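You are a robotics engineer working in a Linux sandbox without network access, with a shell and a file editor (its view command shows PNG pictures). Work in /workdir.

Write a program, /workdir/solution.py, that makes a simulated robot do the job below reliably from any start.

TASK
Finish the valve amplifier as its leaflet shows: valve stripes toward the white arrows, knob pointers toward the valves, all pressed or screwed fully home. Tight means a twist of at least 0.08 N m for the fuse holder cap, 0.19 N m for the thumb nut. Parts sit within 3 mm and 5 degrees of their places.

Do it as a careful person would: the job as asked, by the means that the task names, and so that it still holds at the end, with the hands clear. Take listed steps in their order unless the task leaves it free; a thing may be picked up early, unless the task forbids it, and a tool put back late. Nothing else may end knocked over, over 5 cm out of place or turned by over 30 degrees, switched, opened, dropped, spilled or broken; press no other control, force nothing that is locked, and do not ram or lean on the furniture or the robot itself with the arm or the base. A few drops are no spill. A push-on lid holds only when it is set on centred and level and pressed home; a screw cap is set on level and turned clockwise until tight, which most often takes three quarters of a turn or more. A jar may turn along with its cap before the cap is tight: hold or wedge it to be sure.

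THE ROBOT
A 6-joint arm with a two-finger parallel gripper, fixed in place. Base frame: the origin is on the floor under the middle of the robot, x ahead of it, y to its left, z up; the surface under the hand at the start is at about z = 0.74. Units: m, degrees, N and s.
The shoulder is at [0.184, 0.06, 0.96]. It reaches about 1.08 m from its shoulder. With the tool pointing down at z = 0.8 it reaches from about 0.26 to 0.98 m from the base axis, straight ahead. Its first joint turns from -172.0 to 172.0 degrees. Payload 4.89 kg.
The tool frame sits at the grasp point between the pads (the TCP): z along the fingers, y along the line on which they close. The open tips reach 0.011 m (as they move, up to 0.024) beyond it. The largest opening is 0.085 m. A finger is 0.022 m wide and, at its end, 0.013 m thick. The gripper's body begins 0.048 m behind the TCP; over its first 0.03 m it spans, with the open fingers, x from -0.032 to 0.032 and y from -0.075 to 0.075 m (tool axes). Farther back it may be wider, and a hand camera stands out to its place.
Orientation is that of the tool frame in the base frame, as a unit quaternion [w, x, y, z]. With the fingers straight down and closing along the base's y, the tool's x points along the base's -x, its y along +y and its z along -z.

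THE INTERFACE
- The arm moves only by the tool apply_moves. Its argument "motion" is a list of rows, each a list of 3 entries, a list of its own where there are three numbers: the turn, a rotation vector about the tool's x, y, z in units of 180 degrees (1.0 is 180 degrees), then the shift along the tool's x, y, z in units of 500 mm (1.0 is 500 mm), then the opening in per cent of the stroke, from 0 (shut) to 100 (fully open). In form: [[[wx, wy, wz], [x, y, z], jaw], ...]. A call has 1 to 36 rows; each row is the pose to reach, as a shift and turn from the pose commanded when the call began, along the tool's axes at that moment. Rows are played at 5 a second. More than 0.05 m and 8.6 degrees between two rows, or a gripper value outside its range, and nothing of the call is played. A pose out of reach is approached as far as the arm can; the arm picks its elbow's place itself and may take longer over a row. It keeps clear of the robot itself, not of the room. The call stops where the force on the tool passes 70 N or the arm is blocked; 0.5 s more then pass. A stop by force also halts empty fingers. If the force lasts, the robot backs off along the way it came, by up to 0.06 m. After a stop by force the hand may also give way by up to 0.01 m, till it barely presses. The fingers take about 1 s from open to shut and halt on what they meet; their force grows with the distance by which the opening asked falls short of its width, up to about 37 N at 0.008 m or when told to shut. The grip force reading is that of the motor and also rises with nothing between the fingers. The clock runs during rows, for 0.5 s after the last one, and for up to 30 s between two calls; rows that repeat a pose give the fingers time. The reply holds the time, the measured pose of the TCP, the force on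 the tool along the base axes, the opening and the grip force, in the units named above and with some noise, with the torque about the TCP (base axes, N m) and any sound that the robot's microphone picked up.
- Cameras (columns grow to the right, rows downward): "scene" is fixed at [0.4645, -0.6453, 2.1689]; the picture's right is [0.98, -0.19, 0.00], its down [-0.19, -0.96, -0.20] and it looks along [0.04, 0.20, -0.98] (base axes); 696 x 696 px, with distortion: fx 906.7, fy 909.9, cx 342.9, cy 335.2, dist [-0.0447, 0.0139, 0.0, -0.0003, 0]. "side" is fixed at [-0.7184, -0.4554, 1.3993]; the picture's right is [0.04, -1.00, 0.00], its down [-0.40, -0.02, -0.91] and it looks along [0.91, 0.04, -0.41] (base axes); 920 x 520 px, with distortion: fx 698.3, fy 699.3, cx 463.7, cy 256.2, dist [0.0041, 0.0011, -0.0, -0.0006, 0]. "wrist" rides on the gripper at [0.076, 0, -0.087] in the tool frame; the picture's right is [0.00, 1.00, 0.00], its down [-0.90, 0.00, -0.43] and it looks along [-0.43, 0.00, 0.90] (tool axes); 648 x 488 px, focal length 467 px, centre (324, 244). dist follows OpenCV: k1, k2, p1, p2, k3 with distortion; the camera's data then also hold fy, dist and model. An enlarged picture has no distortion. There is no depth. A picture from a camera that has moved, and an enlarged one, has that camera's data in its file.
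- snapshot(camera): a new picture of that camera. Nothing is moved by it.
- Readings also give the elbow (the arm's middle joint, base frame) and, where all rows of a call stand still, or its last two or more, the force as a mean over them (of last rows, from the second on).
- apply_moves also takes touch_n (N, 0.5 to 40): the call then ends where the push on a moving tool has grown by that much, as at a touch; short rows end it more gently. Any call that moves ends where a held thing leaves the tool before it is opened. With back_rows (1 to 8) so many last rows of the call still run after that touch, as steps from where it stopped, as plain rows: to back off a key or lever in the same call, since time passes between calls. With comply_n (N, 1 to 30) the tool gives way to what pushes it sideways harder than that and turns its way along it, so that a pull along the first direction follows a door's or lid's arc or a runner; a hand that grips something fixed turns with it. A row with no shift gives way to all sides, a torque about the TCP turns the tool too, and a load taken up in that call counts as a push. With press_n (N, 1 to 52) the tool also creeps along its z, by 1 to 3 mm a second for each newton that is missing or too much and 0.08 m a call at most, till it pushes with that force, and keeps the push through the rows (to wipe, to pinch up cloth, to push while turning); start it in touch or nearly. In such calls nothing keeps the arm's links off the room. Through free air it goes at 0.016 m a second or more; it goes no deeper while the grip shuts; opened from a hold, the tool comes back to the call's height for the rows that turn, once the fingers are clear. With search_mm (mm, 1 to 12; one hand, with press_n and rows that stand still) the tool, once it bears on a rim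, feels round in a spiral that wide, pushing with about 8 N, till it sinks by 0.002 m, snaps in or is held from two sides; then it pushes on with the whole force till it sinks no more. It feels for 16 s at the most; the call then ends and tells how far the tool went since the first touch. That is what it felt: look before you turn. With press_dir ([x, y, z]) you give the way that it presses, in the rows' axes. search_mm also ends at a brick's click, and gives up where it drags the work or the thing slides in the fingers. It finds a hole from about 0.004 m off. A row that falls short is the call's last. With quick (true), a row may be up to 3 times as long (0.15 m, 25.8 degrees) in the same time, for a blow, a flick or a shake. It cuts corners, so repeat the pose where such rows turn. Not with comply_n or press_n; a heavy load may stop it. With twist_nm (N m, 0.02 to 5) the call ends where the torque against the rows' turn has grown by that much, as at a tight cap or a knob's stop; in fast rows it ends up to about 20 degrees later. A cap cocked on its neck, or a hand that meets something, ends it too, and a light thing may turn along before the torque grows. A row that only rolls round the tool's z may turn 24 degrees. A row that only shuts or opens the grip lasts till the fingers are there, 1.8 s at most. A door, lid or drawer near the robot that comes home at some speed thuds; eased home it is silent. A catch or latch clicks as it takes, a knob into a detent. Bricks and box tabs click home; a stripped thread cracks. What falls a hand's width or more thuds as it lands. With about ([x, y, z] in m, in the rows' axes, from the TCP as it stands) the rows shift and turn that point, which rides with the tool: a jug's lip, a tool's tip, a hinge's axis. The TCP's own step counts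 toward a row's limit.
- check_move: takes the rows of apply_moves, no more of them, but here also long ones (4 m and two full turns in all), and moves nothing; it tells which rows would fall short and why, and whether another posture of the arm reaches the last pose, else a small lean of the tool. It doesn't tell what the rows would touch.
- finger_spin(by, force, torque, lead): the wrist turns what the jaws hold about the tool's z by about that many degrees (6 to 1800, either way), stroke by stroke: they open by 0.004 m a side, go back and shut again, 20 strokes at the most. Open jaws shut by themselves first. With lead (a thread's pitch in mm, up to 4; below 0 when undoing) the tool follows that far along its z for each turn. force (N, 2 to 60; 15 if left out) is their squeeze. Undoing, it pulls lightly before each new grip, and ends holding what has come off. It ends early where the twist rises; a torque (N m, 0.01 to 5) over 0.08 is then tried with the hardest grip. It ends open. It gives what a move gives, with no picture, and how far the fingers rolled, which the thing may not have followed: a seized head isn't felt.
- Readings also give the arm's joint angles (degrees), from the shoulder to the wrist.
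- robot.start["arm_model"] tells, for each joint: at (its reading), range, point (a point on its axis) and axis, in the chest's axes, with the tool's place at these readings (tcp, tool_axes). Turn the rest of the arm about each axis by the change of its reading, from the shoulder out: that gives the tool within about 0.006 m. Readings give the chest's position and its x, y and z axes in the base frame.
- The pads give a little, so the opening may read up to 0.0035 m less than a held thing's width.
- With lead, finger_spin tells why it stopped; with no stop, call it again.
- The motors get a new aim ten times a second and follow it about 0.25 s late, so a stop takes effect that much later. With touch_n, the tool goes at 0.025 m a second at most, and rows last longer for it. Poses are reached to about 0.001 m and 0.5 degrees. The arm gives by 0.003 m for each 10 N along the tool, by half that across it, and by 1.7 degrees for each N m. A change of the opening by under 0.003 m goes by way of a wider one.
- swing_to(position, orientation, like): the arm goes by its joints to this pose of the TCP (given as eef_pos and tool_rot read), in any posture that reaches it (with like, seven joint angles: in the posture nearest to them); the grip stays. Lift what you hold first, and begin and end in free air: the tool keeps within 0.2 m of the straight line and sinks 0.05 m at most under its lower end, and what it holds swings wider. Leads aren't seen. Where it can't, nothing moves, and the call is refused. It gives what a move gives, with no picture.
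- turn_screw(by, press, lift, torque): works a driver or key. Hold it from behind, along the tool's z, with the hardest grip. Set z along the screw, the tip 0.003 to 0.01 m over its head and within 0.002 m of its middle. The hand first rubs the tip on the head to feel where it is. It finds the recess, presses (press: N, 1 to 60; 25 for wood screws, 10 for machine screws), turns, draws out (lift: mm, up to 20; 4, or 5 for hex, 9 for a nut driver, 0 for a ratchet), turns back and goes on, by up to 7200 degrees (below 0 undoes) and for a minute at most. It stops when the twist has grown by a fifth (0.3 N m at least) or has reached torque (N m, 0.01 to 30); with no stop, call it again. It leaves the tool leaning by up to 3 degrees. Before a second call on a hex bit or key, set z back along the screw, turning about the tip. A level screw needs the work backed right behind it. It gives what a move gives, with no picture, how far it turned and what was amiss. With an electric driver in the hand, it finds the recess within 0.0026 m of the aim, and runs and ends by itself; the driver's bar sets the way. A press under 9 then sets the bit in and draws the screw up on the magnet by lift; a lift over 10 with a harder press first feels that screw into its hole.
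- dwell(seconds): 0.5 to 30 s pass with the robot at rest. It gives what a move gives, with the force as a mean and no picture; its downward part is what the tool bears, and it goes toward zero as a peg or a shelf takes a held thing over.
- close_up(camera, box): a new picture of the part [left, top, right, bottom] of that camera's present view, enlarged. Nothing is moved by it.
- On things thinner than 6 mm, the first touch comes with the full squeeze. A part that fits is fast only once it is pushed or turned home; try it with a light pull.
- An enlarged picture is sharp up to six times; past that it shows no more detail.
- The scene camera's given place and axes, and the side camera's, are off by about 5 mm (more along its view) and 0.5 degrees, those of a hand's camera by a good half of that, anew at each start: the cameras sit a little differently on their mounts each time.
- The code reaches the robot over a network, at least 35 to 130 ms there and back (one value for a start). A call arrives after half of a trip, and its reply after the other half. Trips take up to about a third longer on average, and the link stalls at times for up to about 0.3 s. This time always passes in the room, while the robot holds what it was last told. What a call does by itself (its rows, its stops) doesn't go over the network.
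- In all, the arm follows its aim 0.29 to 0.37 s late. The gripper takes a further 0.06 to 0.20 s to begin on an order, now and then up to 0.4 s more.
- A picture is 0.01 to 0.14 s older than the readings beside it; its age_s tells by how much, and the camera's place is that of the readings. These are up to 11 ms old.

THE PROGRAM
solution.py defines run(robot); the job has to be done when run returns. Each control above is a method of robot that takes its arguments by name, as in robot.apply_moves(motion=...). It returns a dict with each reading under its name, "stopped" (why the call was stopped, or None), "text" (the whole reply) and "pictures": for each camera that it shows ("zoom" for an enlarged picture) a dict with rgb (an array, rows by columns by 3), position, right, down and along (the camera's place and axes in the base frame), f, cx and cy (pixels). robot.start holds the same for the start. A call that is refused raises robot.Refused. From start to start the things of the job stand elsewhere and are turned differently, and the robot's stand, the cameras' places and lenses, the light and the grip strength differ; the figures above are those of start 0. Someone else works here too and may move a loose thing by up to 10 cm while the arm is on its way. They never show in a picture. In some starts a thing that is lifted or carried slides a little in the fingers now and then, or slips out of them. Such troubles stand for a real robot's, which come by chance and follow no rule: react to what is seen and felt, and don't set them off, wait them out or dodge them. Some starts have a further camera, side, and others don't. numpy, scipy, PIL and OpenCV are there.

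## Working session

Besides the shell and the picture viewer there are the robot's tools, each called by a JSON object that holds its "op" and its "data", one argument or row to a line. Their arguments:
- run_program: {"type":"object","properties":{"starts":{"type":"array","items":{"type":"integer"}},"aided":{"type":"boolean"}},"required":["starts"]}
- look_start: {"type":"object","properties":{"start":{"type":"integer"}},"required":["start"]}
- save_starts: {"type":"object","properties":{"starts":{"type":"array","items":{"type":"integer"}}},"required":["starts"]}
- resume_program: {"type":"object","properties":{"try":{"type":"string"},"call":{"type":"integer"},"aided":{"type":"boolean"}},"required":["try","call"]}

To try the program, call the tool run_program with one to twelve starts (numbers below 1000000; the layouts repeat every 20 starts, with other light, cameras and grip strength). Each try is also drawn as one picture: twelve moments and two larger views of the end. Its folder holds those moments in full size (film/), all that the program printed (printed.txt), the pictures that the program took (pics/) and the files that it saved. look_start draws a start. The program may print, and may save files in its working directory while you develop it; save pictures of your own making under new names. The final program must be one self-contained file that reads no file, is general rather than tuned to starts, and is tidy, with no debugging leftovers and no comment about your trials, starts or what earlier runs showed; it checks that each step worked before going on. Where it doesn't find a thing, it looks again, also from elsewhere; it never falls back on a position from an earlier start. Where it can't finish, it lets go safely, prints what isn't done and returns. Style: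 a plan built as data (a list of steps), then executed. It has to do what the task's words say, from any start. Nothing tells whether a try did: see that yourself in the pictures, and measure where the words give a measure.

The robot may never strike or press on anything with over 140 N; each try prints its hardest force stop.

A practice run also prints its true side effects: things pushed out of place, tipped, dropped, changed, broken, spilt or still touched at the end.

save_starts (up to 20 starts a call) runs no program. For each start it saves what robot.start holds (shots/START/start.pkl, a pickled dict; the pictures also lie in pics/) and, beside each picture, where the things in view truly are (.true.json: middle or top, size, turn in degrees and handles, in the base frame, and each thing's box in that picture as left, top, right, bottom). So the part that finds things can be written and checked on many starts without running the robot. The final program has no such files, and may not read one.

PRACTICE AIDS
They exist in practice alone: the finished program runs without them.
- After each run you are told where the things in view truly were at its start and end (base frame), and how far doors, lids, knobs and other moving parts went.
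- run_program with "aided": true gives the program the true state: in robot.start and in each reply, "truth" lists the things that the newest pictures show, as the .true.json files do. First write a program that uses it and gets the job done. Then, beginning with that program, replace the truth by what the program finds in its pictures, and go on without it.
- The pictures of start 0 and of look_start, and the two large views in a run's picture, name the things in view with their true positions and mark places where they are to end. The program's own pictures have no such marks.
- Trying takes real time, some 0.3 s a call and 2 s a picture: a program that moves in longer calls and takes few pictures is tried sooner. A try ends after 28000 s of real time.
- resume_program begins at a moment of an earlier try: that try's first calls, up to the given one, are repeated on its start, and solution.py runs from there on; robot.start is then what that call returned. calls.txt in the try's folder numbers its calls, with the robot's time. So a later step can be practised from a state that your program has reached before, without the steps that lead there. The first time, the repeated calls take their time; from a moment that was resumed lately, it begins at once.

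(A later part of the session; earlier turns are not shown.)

View /tmp/a.png

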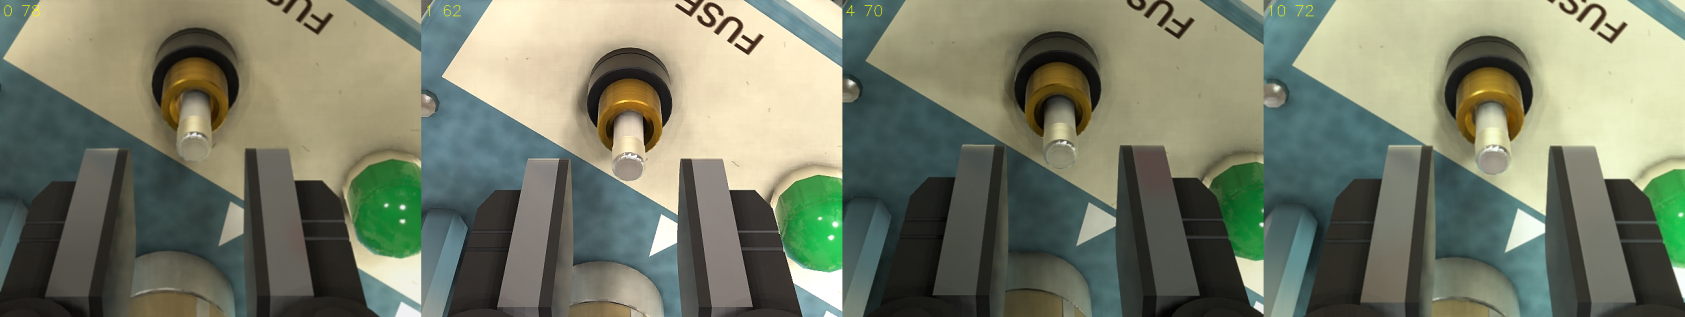

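```bash
cd /workdir && ls . src dev && cat build.sh && wc -l src/*.py && cat src/a_base.py src/b_chassis.py
```

```text
.:
__pycache__
build.sh
dev
pics
runs
shots
solution.py
src
start0

dev:
ba0.py
common.py
dbg.py
lib0.py
lib1.py
mont.py
rims.py
sec.sh
show.py
slides.py
t_bias.py
t_cal.py
t_cap.py
t_hold.py
t_leaf.py
t_leaf2.py
t_nut.py
t_spot.py
tri1.py
tri2.py
vis0.py
x3.npy
x_all.py
x_push.py
x_screw.py
x_seat.py
x_survey.py

src:
a_base.py
b_chassis.py
c_parts.py
d_room.py
e_arm.py
f_bench.py
g_job.py
#!/bin/bash
cd /workdir; cat src/*.py "$@" > solution.py; python3 -m py_compile solution.py && python3 -m pyflakes solution.py 2>/dev/null | grep -v "imported but\|redefinition" | head
  152 src/a_base.py
   85 src/b_chassis.py
  368 src/c_parts.py
   67 src/d_room.py
  222 src/e_arm.py
  187 src/f_bench.py
  401 src/g_job.py
 1482 total
"""Assembles the valve amplifier as its leaflet shows.

Lengths are in millimetres and angles in degrees. The chassis frame has its origin on the table
under the middle socket, x along the row of sockets (left to right) and y toward the back.
A heading is the direction in which the hand camera looks while the fingers point down.
"""
import cv2
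import numpy as np
from scipy import ndimage
from scipy.optimize import least_squares, minimize
from scipy.spatial.transform import Rotation

UP = np.array([0.0, 0.0, 1.0])
TABLE_GUESS = 740.0

DECK = 62.0
SOCKET_TOP = 76.0
SOCKETS = [(52.0 * k, 0.0) for k in range(-2, 3)]
SHAFTS = [(-130.0 + 52.0 * k, -57.0) for k in range(4)]
LAMP = (82.0, -57.0)
HOLDER = (135.0, -57.0)
POSTS = [(-150.0, 0.0), (150.0, 0.0)]
POST_SHOULDER = 186.0
POST_TOP = 203.0


class Trouble(Exception):
    """A step did not work."""


class Slipped(Trouble):
    """The part left the fingers."""


# ---------------------------------------------------------------- geometry

def wrap(angle):
    return (angle + 180.0) % 360.0 - 180.0


def rot_z(angle):
    c, s = np.cos(np.radians(angle)), np.sin(np.radians(angle))
    return np.array([[c, -s, 0.0], [s, c, 0.0], [0.0, 0.0, 1.0]])


def direction(angle):
    return rot_z(angle)[:, 0]


def bearing(vector):
    return float(np.degrees(np.arctan2(vector[1], vector[0])))


def pointing_down(heading, lean=0.0):
    """Tool axes for a heading; a positive lean turns the camera toward looking straight down."""
    return rot_z(heading) @ np.diag([-1.0, 1.0, -1.0]) @ Rotation.from_euler('y', lean, degrees=True).as_matrix()


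def at_height(point, z):
    return np.array([point[0], point[1], z], float)


def apart(a, b):
    return float(np.hypot(a[0] - b[0], a[1] - b[1]))


class Frame:
    """An upright frame: an origin and a turn about the vertical."""

    def __init__(self, origin, yaw):
        self.origin, self.yaw = np.array(origin, float), float(yaw)
        self.axes = rot_z(yaw)

    def world(self, x, y, z=0.0):
        return self.origin + np.stack(np.broadcast_arrays(x, y, z), -1) @ self.axes.T

    def local(self, points):
        return (np.asarray(points) - self.origin) @ self.axes


class View:
    """A picture with its camera. `mount` corrects the camera's given place (shift, then turn)."""

    def __init__(self, picture, mount=np.zeros(6)):
        self.picture = picture
        self.rgb = np.ascontiguousarray(picture['rgb'])
        u, _, v = np.linalg.svd(np.array([picture['right'], picture['down'], picture['along']]).T)
        self.given_axes = u @ v
        self.given_place = 1000.0 * np.array(picture['position'])
        self.focal = np.array([picture['f'], picture.get('fy') or picture['f']])
        self.centre = np.array([picture['cx'], picture['cy']]) - 0.5
        self.dist = picture.get('dist')
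        self.clear = np.ones(self.rgb.shape[:2], np.uint8)
        self.remount(mount)

    def remount(self, mount):
        self.place = self.given_place + self.given_axes @ mount[:3]
        self.axes = self.given_axes @ Rotation.from_rotvec(mount[3:6], degrees=True).as_matrix()

    def pixels(self, points):
        local = (np.asarray(points) - self.place) @ self.axes
        flat = local[..., :2] / np.maximum(local[..., 2:], 1e-3)
        if self.dist is not None:
            k1, k2, p1, p2, k3 = self.dist
            x, y = flat[..., 0], flat[..., 1]
            r = np.minimum(x * x + y * y, 1.0)
            gain = 1 + r * (k1 + r * (k2 + r * k3))
            flat = np.stack([x * gain + 2 * p1 * x * y + p2 * (r + 2 * x * x),
                             y * gain + p1 * (r + 2 * y * y) + 2 * p2 * x * y], -1)
        return flat * self.focal + self.centre

    def sees(self, points, margin=0.0):
        size = np.array(self.rgb.shape[1::-1]) - 1
        pixels = self.pixels(points)
        return ((pixels >= margin) & (pixels <= size - margin)).all(-1)

    def shows(self, points):
        """Whether points are in the picture and not known to be covered."""
        pixels = np.clip(np.rint(self.pixels(points)), 0, np.array(self.clear.shape[::-1]) - 1).astype(int)
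        return self.sees(points) & (self.clear[pixels[..., 1], pixels[..., 0]] > 0)

    def grain(self, point):
        """Millimetres to a pixel at that point."""
        return float((np.asarray(point) - self.place) @ self.axes[:, 2] / self.focal[0])

    def colours(self, points, image=None):
        """The picture's values at points in space, in an array of the points' shape."""
        image = self.rgb if image is None else image
        pixels = self.pixels(points).astype(np.float32)
        flat = pixels.reshape(-1, pixels.shape[-2], 2)
        values = cv2.remap(image, flat[..., 0], flat[..., 1], cv2.INTER_LINEAR, borderMode=cv2.BORDER_REPLICATE)
        return values.reshape(pixels.shape[:-1] + image.shape[2:]).astype(np.float32)

    def smoothed(self, point, blur):
        """The picture, blurred by that many millimetres at the point's distance."""
        sigma = max(blur / abs(self.grain(point)), 0.3)
        return cv2.GaussianBlur(self.rgb.astype(np.float32), (0, 0), sigma)


def grid(half_x, half_y, step):
    nx, ny = int(round(half_x / step)), int(round(half_y / step))
    return np.meshgrid(np.arange(-nx, nx + 1) * step, np.arange(-ny, ny + 1) * step)


def peak(scores):
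    """The highest score of a map and its place (column, row) from the map's middle, between cells."""
    row, col = np.unravel_index(np.argmax(scores), scores.shape)
    place = np.array([col - (scores.shape[1] - 1) / 2, row - (scores.shape[0] - 1) / 2])
    for k, line, i in ((0, scores[row], col), (1, scores[:, col], row)):
        if 0 < i < len(line) - 1:
            place[k] += 0.5 * (line[i + 1] - line[i - 1]) / max(2 * line[i] - line[i - 1] - line[i + 1], 1e-9)
    return float(scores[row, col]), place


# ---------------------------------------------------------------- finding the chassis

PIN_HOLES = 8.67 * np.array([direction(22.5 + 45.0 * k) for k in range(8)])


def deck_pattern(x, y):
    """The bare chassis from above."""
    image = np.empty(x.shape + (3,), np.float32)
    image[:] = (130, 135, 125)
    image[(abs(x) < 180) & (y > -89) & (y < 101)] = (55, 95, 110)
    image[(abs(x) < 170) & (y > -87) & (y < -35)] = (225, 215, 175)
    image[(y > 49) & (y < 101) & (((x > -150) & (x < -50)) | ((x > 45) & (x < 150)))] = (25, 25, 25)
    for sx, sy in SOCKETS:
        image[np.hypot(x - sx, y - sy) < 16] = (205, 205, 195)
    return cv2.GaussianBlur(image, (0, 0), 0.8)


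def spot_chassis(view):
    """How well the chassis is matched anywhere on the table, and its rough frame."""
    step, level = 5.0, TABLE_GUESS + DECK + 5
    middle = view.place + view.axes[:, 2] * (level - view.place[2]) / view.axes[2, 2]
    image = view.smoothed(middle, 2.5)
    pattern = deck_pattern(*grid(190, 110, step))
    x, y = grid(750, 750, step)

    def match(yaw):
        frame = Frame(middle, yaw)
        points = frame.world(x, y)
        plan = view.colours(points, image)
        seen = view.sees(points)
        plan[~seen] = np.median(plan[seen], 0)
        plan += np.random.default_rng(0).normal(0, 3, plan.shape).astype(np.float32)
        score, place = peak(cv2.matchTemplate(plan, pattern, cv2.TM_CCOEFF_NORMED))
        return score, yaw, frame.world(*(place * step), TABLE_GUESS - level)

    _, yaw, _ = max((match(yaw) for yaw in range(0, 360, 8)), key=lambda m: m[0])
    score, yaw, origin = max((match(yaw + turn) for turn in range(-5, 6)), key=lambda m: m[0])
    return score, Frame(origin, wrap(yaw))


def pin_holes(view, chassis, reach):
    """Pin holes of the empty sockets: their places on the chassis and in the picture."""
    step = 0.25
    x, y = grid(13, 13, step)
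    pattern = np.ones(x.shape, np.float32)
    for hole in PIN_HOLES:
        pattern -= np.clip((1.4 - np.hypot(x - hole[0], y - hole[1])) / 0.5 + 0.5, 0, 1)
    ring = ((np.hypot(x, y) > 6.5) & (np.hypot(x, y) < 13)).astype(np.float32)
    wide_x, wide_y = grid(13 + reach, 13 + reach, step)
    near_x, near_y = grid(2.5, 2.5, step)
    near = np.hypot(near_x, near_y)
    places, pixels = [], []
    for sx, sy in SOCKETS:
        if not view.sees(chassis.world(sx + x[::104, ::104], sy + y[::104, ::104], SOCKET_TOP)).all():
            continue
        grey = view.colours(chassis.world(sx + wide_x, sy + wide_y, SOCKET_TOP)).mean(2)
        score, place = peak(np.nan_to_num(cv2.matchTemplate(grey, pattern, cv2.TM_CCOEFF_NORMED, mask=ring), posinf=0))
        if score < 0.62:
            continue
        for hole in PIN_HOLES:
            spot = np.array([sx, sy]) + place * step + hole[:2]
            for _ in range(3):
                patch = view.colours(chassis.world(spot[0] + near_x, spot[1] + near_y, SOCKET_TOP)).mean(2)
                light, dark = np.median(patch[(near > 2.0) & (near < 2.5)]), patch[near < 0.8].min()
                weight = np.clip((light - patch) / max(light - dark, 1.0) - 0.3, 0, 0.4) * (near < 2.25) + 1e-9
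                spot += np.array([(weight * near_x).sum(), (weight * near_y).sum()]) / weight.sum()
            places.append((sx + hole[0], sy + hole[1], SOCKET_TOP))
            pixels.append(view.pixels(chassis.world(*spot, SOCKET_TOP)))
    return np.reshape(places, (-1, 3)), np.reshape(pixels, (-1, 2))


def adjust(views, sightings, chassis):
    """The chassis frame and the camera's mount that fit all sightings, and the misfit in millimetres."""
    def misfit(values):
        frame, errors = Frame(values[6:9], values[9]), []
        for view, (places, pixels) in zip(views, sightings):
            view.remount(values[:6])
            errors.append(((view.pixels(frame.world(*places.T)) - pixels) * view.grain(chassis.origin)).ravel())
        return np.concatenate(errors + [values[:3] * 0.05, values[3:6] * 0.5, [(values[8] - TABLE_GUESS) * 0.02]])

    fit = least_squares(misfit, np.r_[np.zeros(6), chassis.origin, chassis.yaw], x_scale='jac', loss='soft_l1', f_scale=0.3)
    error = float(np.sqrt(np.mean(misfit(fit.x) ** 2)))
    return Frame(fit.x[6:9], fit.x[9]), fit.x[:6], error
```

```bash
cd /workdir && cat src/c_parts.py src/d_room.py
```

```text
# ---------------------------------------------------------------- finding the parts

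class Kind:
    """A kind of round part.

    outline: (radius, height) of the rings that make its silhouette.
    rims: (radius, height, share) of further visible edges; share is the part of the ring that shows.
    tint: ranges of brightness, redness and yellowness.
    """

    def __init__(self, name, radius, height, outline=(), rims=(), tint=None):
        self.name, self.radius, self.height = name, radius, height
        self.outline, self.rims, self.tint = outline, rims, tint


KNOB_OUTLINE = ((11.9, 1.1), (11.6, 16.5), (10.3, 19.0))
RED_KNOB = Kind('red knob', 12.0, 19.0, KNOB_OUTLINE, tint=((-9, 9), (0.55, 9), (-0.25, 0.3)))
BLACK_KNOB = Kind('black knob', 12.0, 19.0, KNOB_OUTLINE, tint=((-9, -0.55), (-0.15, 0.15), (-0.2, 0.1)))
JEWEL = Kind('lamp jewel', 10.0, 20.0, ((9.5, 4.2), (9.5, 12.2), (8.9, 14.5), (5.1, 19.0)), tint=((-9, 9), (-9, -0.6), (0.2, 9)))
CAP = Kind('fuse holder cap', 11.0, 29.0, ((10.8, 0.9), (10.75, 27.85), (9.4, 29.0)), tint=((-9, 9), (0.17, 0.58), (0.05, 0.5)))
NUT = Kind('thumb nut', 13.0, 15.0, ((12.65, 5.1), (12.65, 14.65)), ((3.25, 14.65, 1.0),), tint=((-9, 9), (0.0, 0.55), (0.52, 9)))
CAN = Kind('shield can', 19.0, 84.0, rims=((18.2, 84.0, 1.0), (8.0, 83.7, 1.0), (19.2, 83.0, 0.5)), tint=((-9, 9), (-0.15, 0.18), (-0.25, 0.15)))
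SHORT_VALVE = Kind('short valve', 15.0, 64.0, rims=((15.0, 1.7, 0.45), (14.95, 16.7, 0.5), (11.45, 25.2, 0.65)))
TALL_VALVE = Kind('tall valve', 16.0, 86.0, rims=((16.0, 1.5, 0.45), (15.95, 20.4, 0.5), (11.45, 29.1, 0.7)))
RECTIFIER = Kind('rectifier valve', 21.0, 98.0, rims=((16.6, 1.7, 0.45), (16.55, 20.4, 0.5), (11.45, 29.1, 0.7)))
GUARD = Kind('valve guard', 27.0, 14.0)
FUSE = Kind('fuse', 3.0, 32.0, ((3.1, 25.0), (3.0, 31.5)), ((2.6, 32.0, 1.0),))
BARE_FUSE = Kind('fuse', 3.0, 32.0, rims=((2.9, 0.0, 0.45), (2.9, -0.2, 0.45), (2.85, 6.25, 0.4), (2.85, 25.0, 0.4), (2.6, 31.8, 1.0)))


def tints(rgb, grey):
    """Log brightness, redness and yellowness of colours, against the table's grey."""
    logs = np.log((rgb + 6.0) / (grey + 6.0))
    return logs.mean(-1), logs[..., 0] - logs[..., 1], logs[..., 1] - logs[..., 2]


def table_grey(view):
    """The colour of the table: the commonest pale, nearly neutral one."""
    rgb = view.rgb[::4, ::4].reshape(-1, 3).astype(np.float32)
    high, low = rgb.max(1), rgb.min(1)
    neutral = (low > 0.72 * high) & (high > 65) & (high < 250)
    return np.median(rgb[neutral], 0) if neutral.sum() > 50 else np.full(3, 130.0, np.float32)


def likeness(rgb, grey, tint):
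    """From 0 to 1, how well colours lie within a tint's ranges."""
    result = 1.0
    for value, (low, high), soft in zip(tints(rgb, grey), tint, (0.25, 0.1, 0.1)):
        result = result * np.clip(np.minimum(value - low, high - value) / soft + 0.5, 0, 1)
    return result.astype(np.float32)


def ring_kernel(inner, outer, step, wave=None):
    x, y = grid(outer + step, outer + step, step)
    radius = np.hypot(x, y)
    kernel = np.clip(np.minimum(radius - inner, outer - radius) / step + 0.5, 0, 1)
    kernel /= kernel.sum()
    return (kernel if wave is None else kernel * wave(2 * np.arctan2(y, x))).astype(np.float32)


def round_edges(plan, radius, step):
    """For each cell of a plan view, how well edges follow a circle around it (up to 1)."""
    logs = np.log(plan + 6.0)
    dx, dy = (cv2.Sobel(logs, cv2.CV_32F, *axis) / (8 * step) for axis in ((1, 0), (0, 1)))
    xx, yy, xy = (dx * dx).mean(2), (dy * dy).mean(2), (dx * dy).mean(2)
    power = xx + yy + 0.015 ** 2
    return sum(cv2.filter2D(part / power, -1, ring_kernel(radius - 1.2, radius + 1.2, step, wave))
               for part, wave in ((xx - yy, np.cos), (2 * xy, np.sin)))


def evidence(view, kind, frame, x, y, step):
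    """For each spot of a grid on the table, how much it looks as if the part stood there."""
    image = view.smoothed(frame.origin, 0.5)
    grey = table_grey(view)
    match = likeness(image, grey, kind.tint)
    top = view.colours(frame.world(x, y, kind.height - 1), image)
    if kind is CAN:
        rings = [round_edges(top, radius, step) for radius in (18.5, 8.0)]
        plain = cv2.filter2D(view.colours(frame.world(x, y, kind.height), match), -1, ring_kernel(0, 17, step))
        return np.sqrt(np.clip(rings[0], 0, 1) * np.clip(rings[1], 0, 1)) * 1.6 * plain
    levels = [view.colours(frame.world(x, y, share * kind.height), match) for share in (0.25, 0.5, 0.85)]
    inside = cv2.filter2D(np.mean(levels, 0), -1, ring_kernel(-1, 0.8 * kind.radius, step))
    around = cv2.filter2D(levels[1], -1, ring_kernel(kind.radius + 4, kind.radius + 11, step))
    if kind is BLACK_KNOB:
        rim = cv2.filter2D(view.colours(frame.world(x, y, kind.height - 2), match), -1, ring_kernel(9.5, 12.0, step))
        neutral = cv2.filter2D(likeness(top, grey, CAN.tint), -1, ring_kernel(-1, 9, step))
        shape = np.clip(round_edges(top, 11.5, step) / 0.55, 0, 1)
        return (np.maximum(inside, 0.5 * (rim + shape)) - around) * neutral * (0.5 + 0.5 * shape)
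    return inside - 1.3 * around


def cover(view, corners):
    """Marks what lies behind a convex body as unseen."""
    ahead = (corners - view.place) @ view.axes[:, 2] > 20
    if ahead.sum() >= 3:
        pixels = np.clip(view.pixels(corners[ahead]), -3e4, 3e4).astype(np.int32)
        cv2.fillConvexPoly(view.clear, cv2.convexHull(pixels), 0)


def box_corners(low, high):
    return np.array(np.meshgrid(*zip(low, high))).reshape(3, -1).T


def candidates(views, kind, frame, half_x, half_y):
    """Likely places of a part around the frame's origin, the best first, as (score, place)."""
    step = 1.0 if kind in (CAN, BLACK_KNOB) else 2.0
    x, y = grid(half_x, half_y, step)
    middle = frame.world(x, y, 0.9 * kind.height)
    total, weight = 0.0, 0.0
    for view in views:
        seen = cv2.filter2D(view.shows(middle).astype(np.float32), -1, ring_kernel(-1, kind.radius, step)) ** 3
        total, weight = total + seen * evidence(view, kind, frame, x, y, step), weight + seen
    score = total / (weight + 0.12)
    rows, cols = np.nonzero((score == ndimage.maximum_filter(score, int(24 / step) + 1)) & (score > 0.3))
    return sorted(((float(score[r, c]), frame.world(x[r, c], y[r, c])) for r, c in zip(rows, cols)), key=lambda c: -c[0])


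def ring_points(base, axes, radius, height, angles):
    angles = np.radians(angles)
    return base + np.stack(np.broadcast_arrays(radius * np.cos(angles), radius * np.sin(angles), height), -1) @ axes.T


def contour(view, kind, base, axes):
    """Points along the edges that the part shows to the camera, and a second point a little farther along each."""
    points, onward = [], []
    if kind.outline:
        cloud = np.vstack([ring_points(base, axes, r, z, np.arange(0, 360, 7.5)) for r, z in kind.outline])
        loop = cloud[cv2.convexHull(view.pixels(cloud).astype(np.float32), returnPoints=False)[:, 0]]
        loop = np.vstack([loop, loop[:1]])
        run = np.r_[0, np.cumsum(np.linalg.norm(np.diff(view.pixels(loop), axis=0), axis=1))]
        for shift, store in ((0.0, points), (0.003, onward)):
            marks = (np.arange(80) / 80 + shift) * run[-1]
            store.append(np.stack([np.interp(marks, run, loop[:, k]) for k in range(3)], -1))
    facing = bearing((view.place - base) @ axes)
    for radius, height, share in kind.rims:
        angles = facing + np.linspace(-180, 180, int(50 * share), endpoint=False) * share
        points.append(ring_points(base, axes, radius, height, angles))
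        onward.append(ring_points(base, axes, radius, height, angles + 1))
    return np.vstack(points), np.vstack(onward)


def edge_fit(view, points, onward, ways, reach, doubt=(0.0, 0.0)):
    """Shifts a set of edge points along two ways until they lie on the picture's edges.

    Gives the strength of the edges (0 to 1) and the shift. `reach` is the farthest shift, one for both
    ways or one for each; `doubt` is the strength that each millimetre along a way has to gain.
    """
    along = view.pixels(onward) - view.pixels(points)
    normals = (along[:, ::-1] * [1, -1] / np.linalg.norm(along, axis=1, keepdims=True)).astype(np.float32)
    shown = view.shows(points)
    if shown.mean() < 0.3:
        return 0.0, np.zeros(3)
    points, normals = points[shown], normals[shown]
    grain = view.grain(points.mean(0))

    def search(start, span, step, blur):
        image = np.log(view.smoothed(points.mean(0), max(blur, 0.6 * grain)) + 10.0)
        cells = np.stack(grid(*np.broadcast_to(span, 2), step), -1)
        shifts = start + cells.reshape(-1, 2)
        pixels = view.pixels(points + (shifts @ ways[:2])[:, None]).astype(np.float32)
        gap = normals * np.float32(max(1.5 * blur / grain, 1.0))
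        near, far = (cv2.remap(image, *np.moveaxis(pixels + side * gap, -1, 0), cv2.INTER_LINEAR,
                               borderMode=cv2.BORDER_REPLICATE) for side in (-1, 1))
        contrast = np.sqrt(((near - far) ** 2).mean(-1))
        score, place = peak(((contrast / (contrast + 0.2)).mean(1) - abs(shifts) @ doubt).reshape(cells.shape[:2]))
        return score, start + step * place

    starts = (search(np.zeros(2), reach, 0.5, 0.45)[1], np.zeros(2))
    score, shift = max((search(start, np.minimum(reach, 0.8), 0.1, 0.2) for start in starts), key=lambda found: found[0])
    return score + abs(shift) @ doubt, shift @ ways[:2]


def pinpoint(view, kind, base, reach=4.0):
    """The exact place of a part that stands near `base`, and the strength of its edges."""
    score, shift = edge_fit(view, *contour(view, kind, base, np.eye(3)), np.eye(3), reach)
    return score, base + shift


def match_plan(view, image, pattern, half_x, half_y, around, reach, height, turns, step):
    """Searches a flat pattern at a height, near a frame. Gives the score and the pattern's frame."""
    template = cv2.GaussianBlur(pattern(*grid(half_x, half_y, step)).astype(np.float32), (0, 0), 0.7)
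    image = cv2.GaussianBlur(image, (0, 0), 0.4 * step / view.grain(around.origin))
    x, y = grid(half_x + reach, half_y + reach, step)
    best = (-1.0, around)
    for turn in turns:
        frame = Frame(around.origin, around.yaw + turn)
        points = frame.world(x, y, height)
        plan, shown = view.colours(points, image), view.shows(points)
        if shown.any():
            plan[~shown] = np.median(plan[shown])
            plan += np.random.default_rng(0).normal(0, 0.04, plan.shape).astype(np.float32)
            score, place = peak(cv2.matchTemplate(plan, template, cv2.TM_CCOEFF_NORMED))
            best = max(best, (score, Frame(frame.world(*(place * step)), frame.yaw)), key=lambda m: m[0])
    return best


def fit_frame(view, frame, points, onward, reach=5.0):
    """Moves and turns a frame a little until each half of its edges lies on the picture's edges."""
    shown = view.shows(frame.world(*points.T))
    points, onward = points[shown], onward[shown]
    if len(points) < 20 or np.ptp(points[:, 0]) < 30:
        return 0.0, frame
    left = points[:, 0] < points[:, 0].mean()
    for span in (reach, 1.0):
        ends, shifts, scores = [], [], []
        for half in (left, ~left):
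            score, shift = edge_fit(view, frame.world(*points[half].T), frame.world(*onward[half].T), frame.axes.T, span)
            ends.append(points[half, 0].mean())
            shifts.append(shift @ frame.axes)
            scores.append(score)
        slope = (shifts[1][1] - shifts[0][1]) / (ends[1] - ends[0])
        along = np.average([shifts[0][0], shifts[1][0]], weights=np.square(scores) + 1e-6)
        frame = Frame(frame.world(along, shifts[0][1] - slope * ends[0]), frame.yaw + np.degrees(slope))
    return min(scores), frame


def line_points(*segments):
    """Edge points along straight segments, each with a point a little farther along."""
    points, onward = [], []
    for start, end in np.array(segments, float):
        count = max(int(np.linalg.norm(end - start) / 4), 2)
        marks = start + (np.arange(count)[:, None] + 0.5) / count * (end - start)
        points.append(marks)
        onward.append(marks + 0.01 * (end - start))
    return np.vstack(points), np.vstack(onward)


RACK_TOP = 20.0
RACK_SPAN = (-183.0, 142.0)
RACK_SEATS = (-112.0, -56.0, 0.0, 56.0, 112.0)
RACK_FUSE = -164.0


RACK_TINT = ((-1.1, 0.1), (-0.12, 0.12), (-0.25, -0.05))
RACK_EDGES = line_points(*[((RACK_SPAN[0], y, RACK_TOP), (RACK_SPAN[1], y, RACK_TOP)) for y in (-30, 30)],
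                         *[((x, -30, RACK_TOP), (x, 30, RACK_TOP)) for x in RACK_SPAN for _ in range(3)])


def rack_pattern(x, y):
    image = np.where((x > RACK_SPAN[0]) & (x < RACK_SPAN[1]) & (abs(y) < 30), 1.0, 0.0)
    for seat in RACK_SEATS:
        image[np.hypot(x - seat, y) < 20] = 0.35
    return image


def find_rack(view, around):
    """The rack's frame: its origin is under the middle valve, its x points away from the fuse."""
    image = likeness(view.smoothed(around.origin, 1.0), table_grey(view), RACK_TINT)
    score, frame = match_plan(view, image, rack_pattern, 200, 42, around, 200, RACK_TOP, range(-45, 46, 3), 4.0)
    score, frame = match_plan(view, image, rack_pattern, 200, 42, frame, 8, RACK_TOP, np.arange(-2, 2.1, 0.5), 2.0)
    return score, fit_frame(view, frame, *RACK_EDGES)[1]


def valve_kind(views, base):
    """Tells a valve by the colour of its base; None if the seat is empty."""
    samples = []
    for view in views:
        facing = bearing(view.place - base) + np.arange(-50, 51, 10)
        points = np.stack([ring_points(base, np.eye(3), 15.0, z, facing) for z in (5, 9, 13)])
        if view.shows(points).all():
            samples.append([np.median(value) for value in tints(view.colours(points), table_grey(view))])
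    if not samples:
        return None
    bright, red, yellow = np.mean(samples, 0)
    return SHORT_VALVE if red > 0.3 else RECTIFIER if yellow > 0.1 and bright > -1.0 else TALL_VALVE if bright < -0.75 else None


def ridge(values, gap):
    """By how much each column stands out from those `gap` to either side, in most rows."""
    sides = np.maximum(np.roll(values, gap, 1), np.roll(values, -gap, 1))
    return ndimage.gaussian_filter1d(np.median(values - sides, 0), gap / 4, mode='wrap')


def mark_angle(profile, values, gap):
    """The strength and the middle, in degrees, of the light mark that a profile shows."""
    top = int(np.argmax(profile))
    near = np.arange(-gap, gap + 1)
    light = np.median(values[:, (top + near) % 360], 0)
    light = light - np.linspace(light[0], light[-1], len(light))
    weight = np.clip(light / max(light.max(), 1e-6) - 0.25, 0, 0.5) + 1e-9
    return float(profile[top]), top + float(weight @ near / weight.sum())


def stripe(view, kind, base, axes=np.eye(3)):
    """The strength and the direction, in the given axes, of the white stripe on a valve's base."""
    angles = np.arange(360.0)
    points = np.stack([ring_points(base, axes, kind.rims[0][0] + 0.2, z, angles) for z in np.linspace(4, 15, 9)])
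    values = np.log(view.colours(points, view.smoothed(base, 0.2)).min(-1) + 15.0)
    facing = abs(wrap(angles - bearing((view.place - base) @ axes))) < 62
    return mark_angle(ridge(values, 11) * (facing & view.shows(points).all(0)), values, 11)


def pointer(view, base, axes=np.eye(3)):
    """The strength and the direction, in the given axes, of the white line on a knob."""
    image = view.smoothed(base, 0.15)
    points = np.stack([ring_points(base, axes, r, 19.1, np.arange(360.0)) for r in np.linspace(5.5, 9.5, 9)])
    values = np.log(view.colours(points, image).min(-1) + 15.0)
    strength, angle = mark_angle(ridge(values, 18), values, 18)
    across, along = np.meshgrid(np.linspace(-2.2, 2.2, 45), np.linspace(3.5, 9.3, 15))
    strip = base + np.stack([along, across, np.full_like(along, 19.1)], -1) @ (axes @ rot_z(angle)).T
    light = view.colours(strip, image).min(-1)
    light -= np.linspace(light[:, :4].mean(1), light[:, -4:].mean(1), 45, axis=1)
    weight = np.clip(light / np.maximum(light.max(1, keepdims=True), 1.0) - 0.3, 0, 0.4) + 1e-9
    slope = np.polyfit(along[:, 0], (weight * across).sum(1) / weight.sum(1), 1)[0]
    return strength, angle + float(np.clip(np.degrees(slope), -6, 6))


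GUARD_TOP = 14.0
GUARD_SLOTS = np.arange(-120.0, 121.0, 16.0)
GUARD_EDGES = line_points(*[((x + side, -15, GUARD_TOP), (x + side, 15, GUARD_TOP)) for x in GUARD_SLOTS for side in (-3, 3)],
                          *[((x - 2.5, y, GUARD_TOP), (x + 2.5, y, GUARD_TOP)) for x in GUARD_SLOTS for y in (-17, 17)],
                          *[((-165, y, GUARD_TOP), (165, y, GUARD_TOP)) for y in (-27, 27)])


def guard_pattern(x, y):
    image = np.where((abs(x) < 168) & (abs(y) < 27), 0.35, 0.0)
    image[(abs(x) < 124) & (abs(abs(x) % 16 - 8) < 3) & (abs(y) < 17)] = -0.9
    image[np.hypot(abs(x) - 150, y) < 3.8] = -0.9
    return image


def find_guard(view, around, reach, turns):
    image = np.log(view.rgb.mean(2, dtype=np.float32) + 10.0)
    _, frame = match_plan(view, image, guard_pattern, 180, 38, around, reach, GUARD_TOP, turns, 2.0)
    score, frame = match_plan(view, image, guard_pattern, 180, 38, frame, 20, GUARD_TOP, np.arange(-2, 2.1, 0.5), 1.0)
    return score, fit_frame(view, frame, *GUARD_EDGES)[1]


LEAFLET_LEAN = 30.0


def leaflet_points(x, s):
    """Points of the leaflet in its own frame; s runs up the sheet."""
    return np.stack(np.broadcast_arrays(x, s * np.sin(np.radians(LEAFLET_LEAN)), s * np.cos(np.radians(LEAFLET_LEAN))), -1)


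def find_leaflet(views, chassis):
    """The frame of the leaflet's lower edge, from its white margin and its two large dark pictures."""
    x, s = (a.ravel() for a in np.meshgrid(np.arange(-224.0, 225.0, 14.0), np.r_[-18.0, -4.0, np.arange(4.0, 100.0, 13.0)]))
    shade = np.where((abs(x) < 210) & (s > 0), 1.0, 0.3)
    shade[(x > 68) & (x < 192) & (s > 12) & (s < 76)] = -0.6
    shade[(abs(x + 20) < 45) & (s > 18) & (s < 76)] = -0.6
    sheet = leaflet_points(x, np.maximum(s, 0)) + np.minimum(s, 0)[:, None] * [0, 1, 0]
    images = [np.log(view.smoothed(chassis.world(0, 250), 5.0).mean(2) + 10.0) for view in views]

    def best(around, reach_x, reach_y, step, turns):
        found = []
        for turn in turns:
            origins = around.world(*(a.ravel() for a in grid(reach_x, reach_y, step)))
            points = origins[:, None] + sheet @ rot_z(around.yaw + turn).T
            total = 0.0
            for view, image in zip(views, images):
                shown = view.shows(points)
                count = shown.sum(1, keepdims=True) + 1e-6
                a, b = ((v - (v * shown).sum(1, keepdims=True) / count) * shown for v in (view.colours(points, image), shade))
                total = total + (a * b).sum(1) / np.sqrt((a * a).sum(1) * (b * b).sum(1) + 1.0) * np.sqrt(count[:, 0] / len(x))
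            found.append((total.max(), Frame(origins[np.argmax(total)], around.yaw + turn)))
        return max(found, key=lambda f: f[0])

    _, frame = best(Frame(chassis.world(0, 280), chassis.yaw), 240, 135, 15.0, range(-36, 37, 4))
    return best(frame, 15, 15, 3.0, range(-4, 5))


ARROW_EDGES = [((x + side * 5.1, -33.1, DECK), (x, -20.8, DECK)) for x, _ in SOCKETS for side in (-1, 1)]
PANEL_EDGES = line_points(*[((-168, y, DECK), (168, y, DECK)) for y in (-87.15, -34.95)],
                          *[((x, -86, DECK), (x, -36, DECK)) for x in (-170.1, 170.1) for _ in range(2)], *ARROW_EDGES * 2)


# ---------------------------------------------------------------- room for the hand

CAMERA_PLACE = np.array([76.2, 0.0, -86.7])
CAMERA_LEAN = 25.45


def tip_length(width):
    """How far the finger tips reach beyond the TCP at an opening."""
    return np.sqrt(57.15 ** 2 - (width / 2 - 4.9) ** 2) - 32.5


def hand_slabs(width, opening):
    """The hand as boxes: least x, greatest x, half of y, and the underside's height over the TCP."""
    tip = tip_length(width)
    return np.array([(-11, 11, opening / 2 + 13, -tip), (-13, 13, opening / 2 + 22, 24 - tip),
                     (-14, 14, opening / 2 + 31, 36 - tip), (-18, 18, 75, 34), (-30, 30, 32, 52),
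                     (-37, 37, 30, 82), (-55, -30, 22, 82), (30, 100, 17, 78)])


def clearance(columns, tcp, heading, width, opening):
    """The least gap between the hand and upright columns (x, y, radius, top) on its way down to the TCP's place."""
    columns = columns[np.hypot(*(columns[:, :2] - tcp[:2]).T) < 150]
    if not len(columns):
        return 50.0
    x, y = ((columns[:, :2] - tcp[:2]) @ pointing_down(heading)[:2, :2]).T
    low, high, half, under = hand_slabs(width, opening).T[:, :, None]
    dx, dy = np.maximum(low - x, x - high), abs(y) - half
    aside = np.hypot(np.maximum(dx, 0), np.maximum(dy, 0)) + np.minimum(np.maximum(dx, dy), 0) - columns[:, 2]
    return float(np.maximum(aside, tcp[2] + under - columns[:, 3]).min())


def in_sight(columns, tcp, heading, target):
    """Whether the hand camera has a free line to the target."""
    line = np.linspace(tcp + pointing_down(heading) @ CAMERA_PLACE, target, 30)[:, None]
    columns = columns[np.hypot(*(columns[:, :2] - tcp[:2]).T) < 100]
    return not ((np.linalg.norm(line[..., :2] - columns[:, :2], axis=2) < columns[:, 2] + 10) & (line[..., 2] < columns[:, 3])).any()


def block(frame, left, right, front, back, top):
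    """A box as many thin columns."""
    x, y = (a.ravel() for a in np.meshgrid(np.linspace(left, right, int((right - left) / 6) + 2),
                                           np.linspace(front, back, int((back - front) / 6) + 2)))
    points = frame.world(x, y, top)
    return np.c_[points[:, :2], np.zeros(len(x)), points[:, 2]]


def part_columns(kind, base):
    tiers = {SHORT_VALVE: ((15, 58), (10, 64)), TALL_VALVE: ((16, 80), (10, 86)),
             RECTIFIER: ((21, 66), (17, 78), (14, 98))}.get(kind, ((kind.radius + 0.5, kind.height),))
    return np.array([(base[0], base[1], radius, base[2] + top) for radius, top in tiers])


def chassis_columns(chassis):
    fixtures = ([(*xy, 16, SOCKET_TOP) for xy in SOCKETS] + [(*xy, 6, 76) for xy in SHAFTS + [LAMP]]
                + [(*xy, 6, POST_SHOULDER) for xy in POSTS] + [(*xy, 3, POST_TOP) for xy in POSTS]
                + [(*HOLDER, 10, 81), (-8, 69, 16, 107)] + [(128, y, 6, 62) for y in (-92, -98, -104)])
    x, y, radius, top = np.array(fixtures, float).T
    tops = chassis.world(x, y, top)
    return np.vstack([np.c_[tops[:, :2], radius, tops[:, 2]], block(chassis, -180, 180, -89, 101, DECK),
                      block(chassis, -152, -48, 47, 103, 112), block(chassis, 38, 157, 47, 103, 112)])


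def leaflet_columns(leaflet):
    points = leaflet.world(*leaflet_points(*(a.ravel() for a in np.meshgrid(np.arange(-210, 211, 10), np.arange(5, 300, 10)))).T)
    return np.c_[points[:, :2], np.full(len(points), 5.0), points[:, 2]]
```

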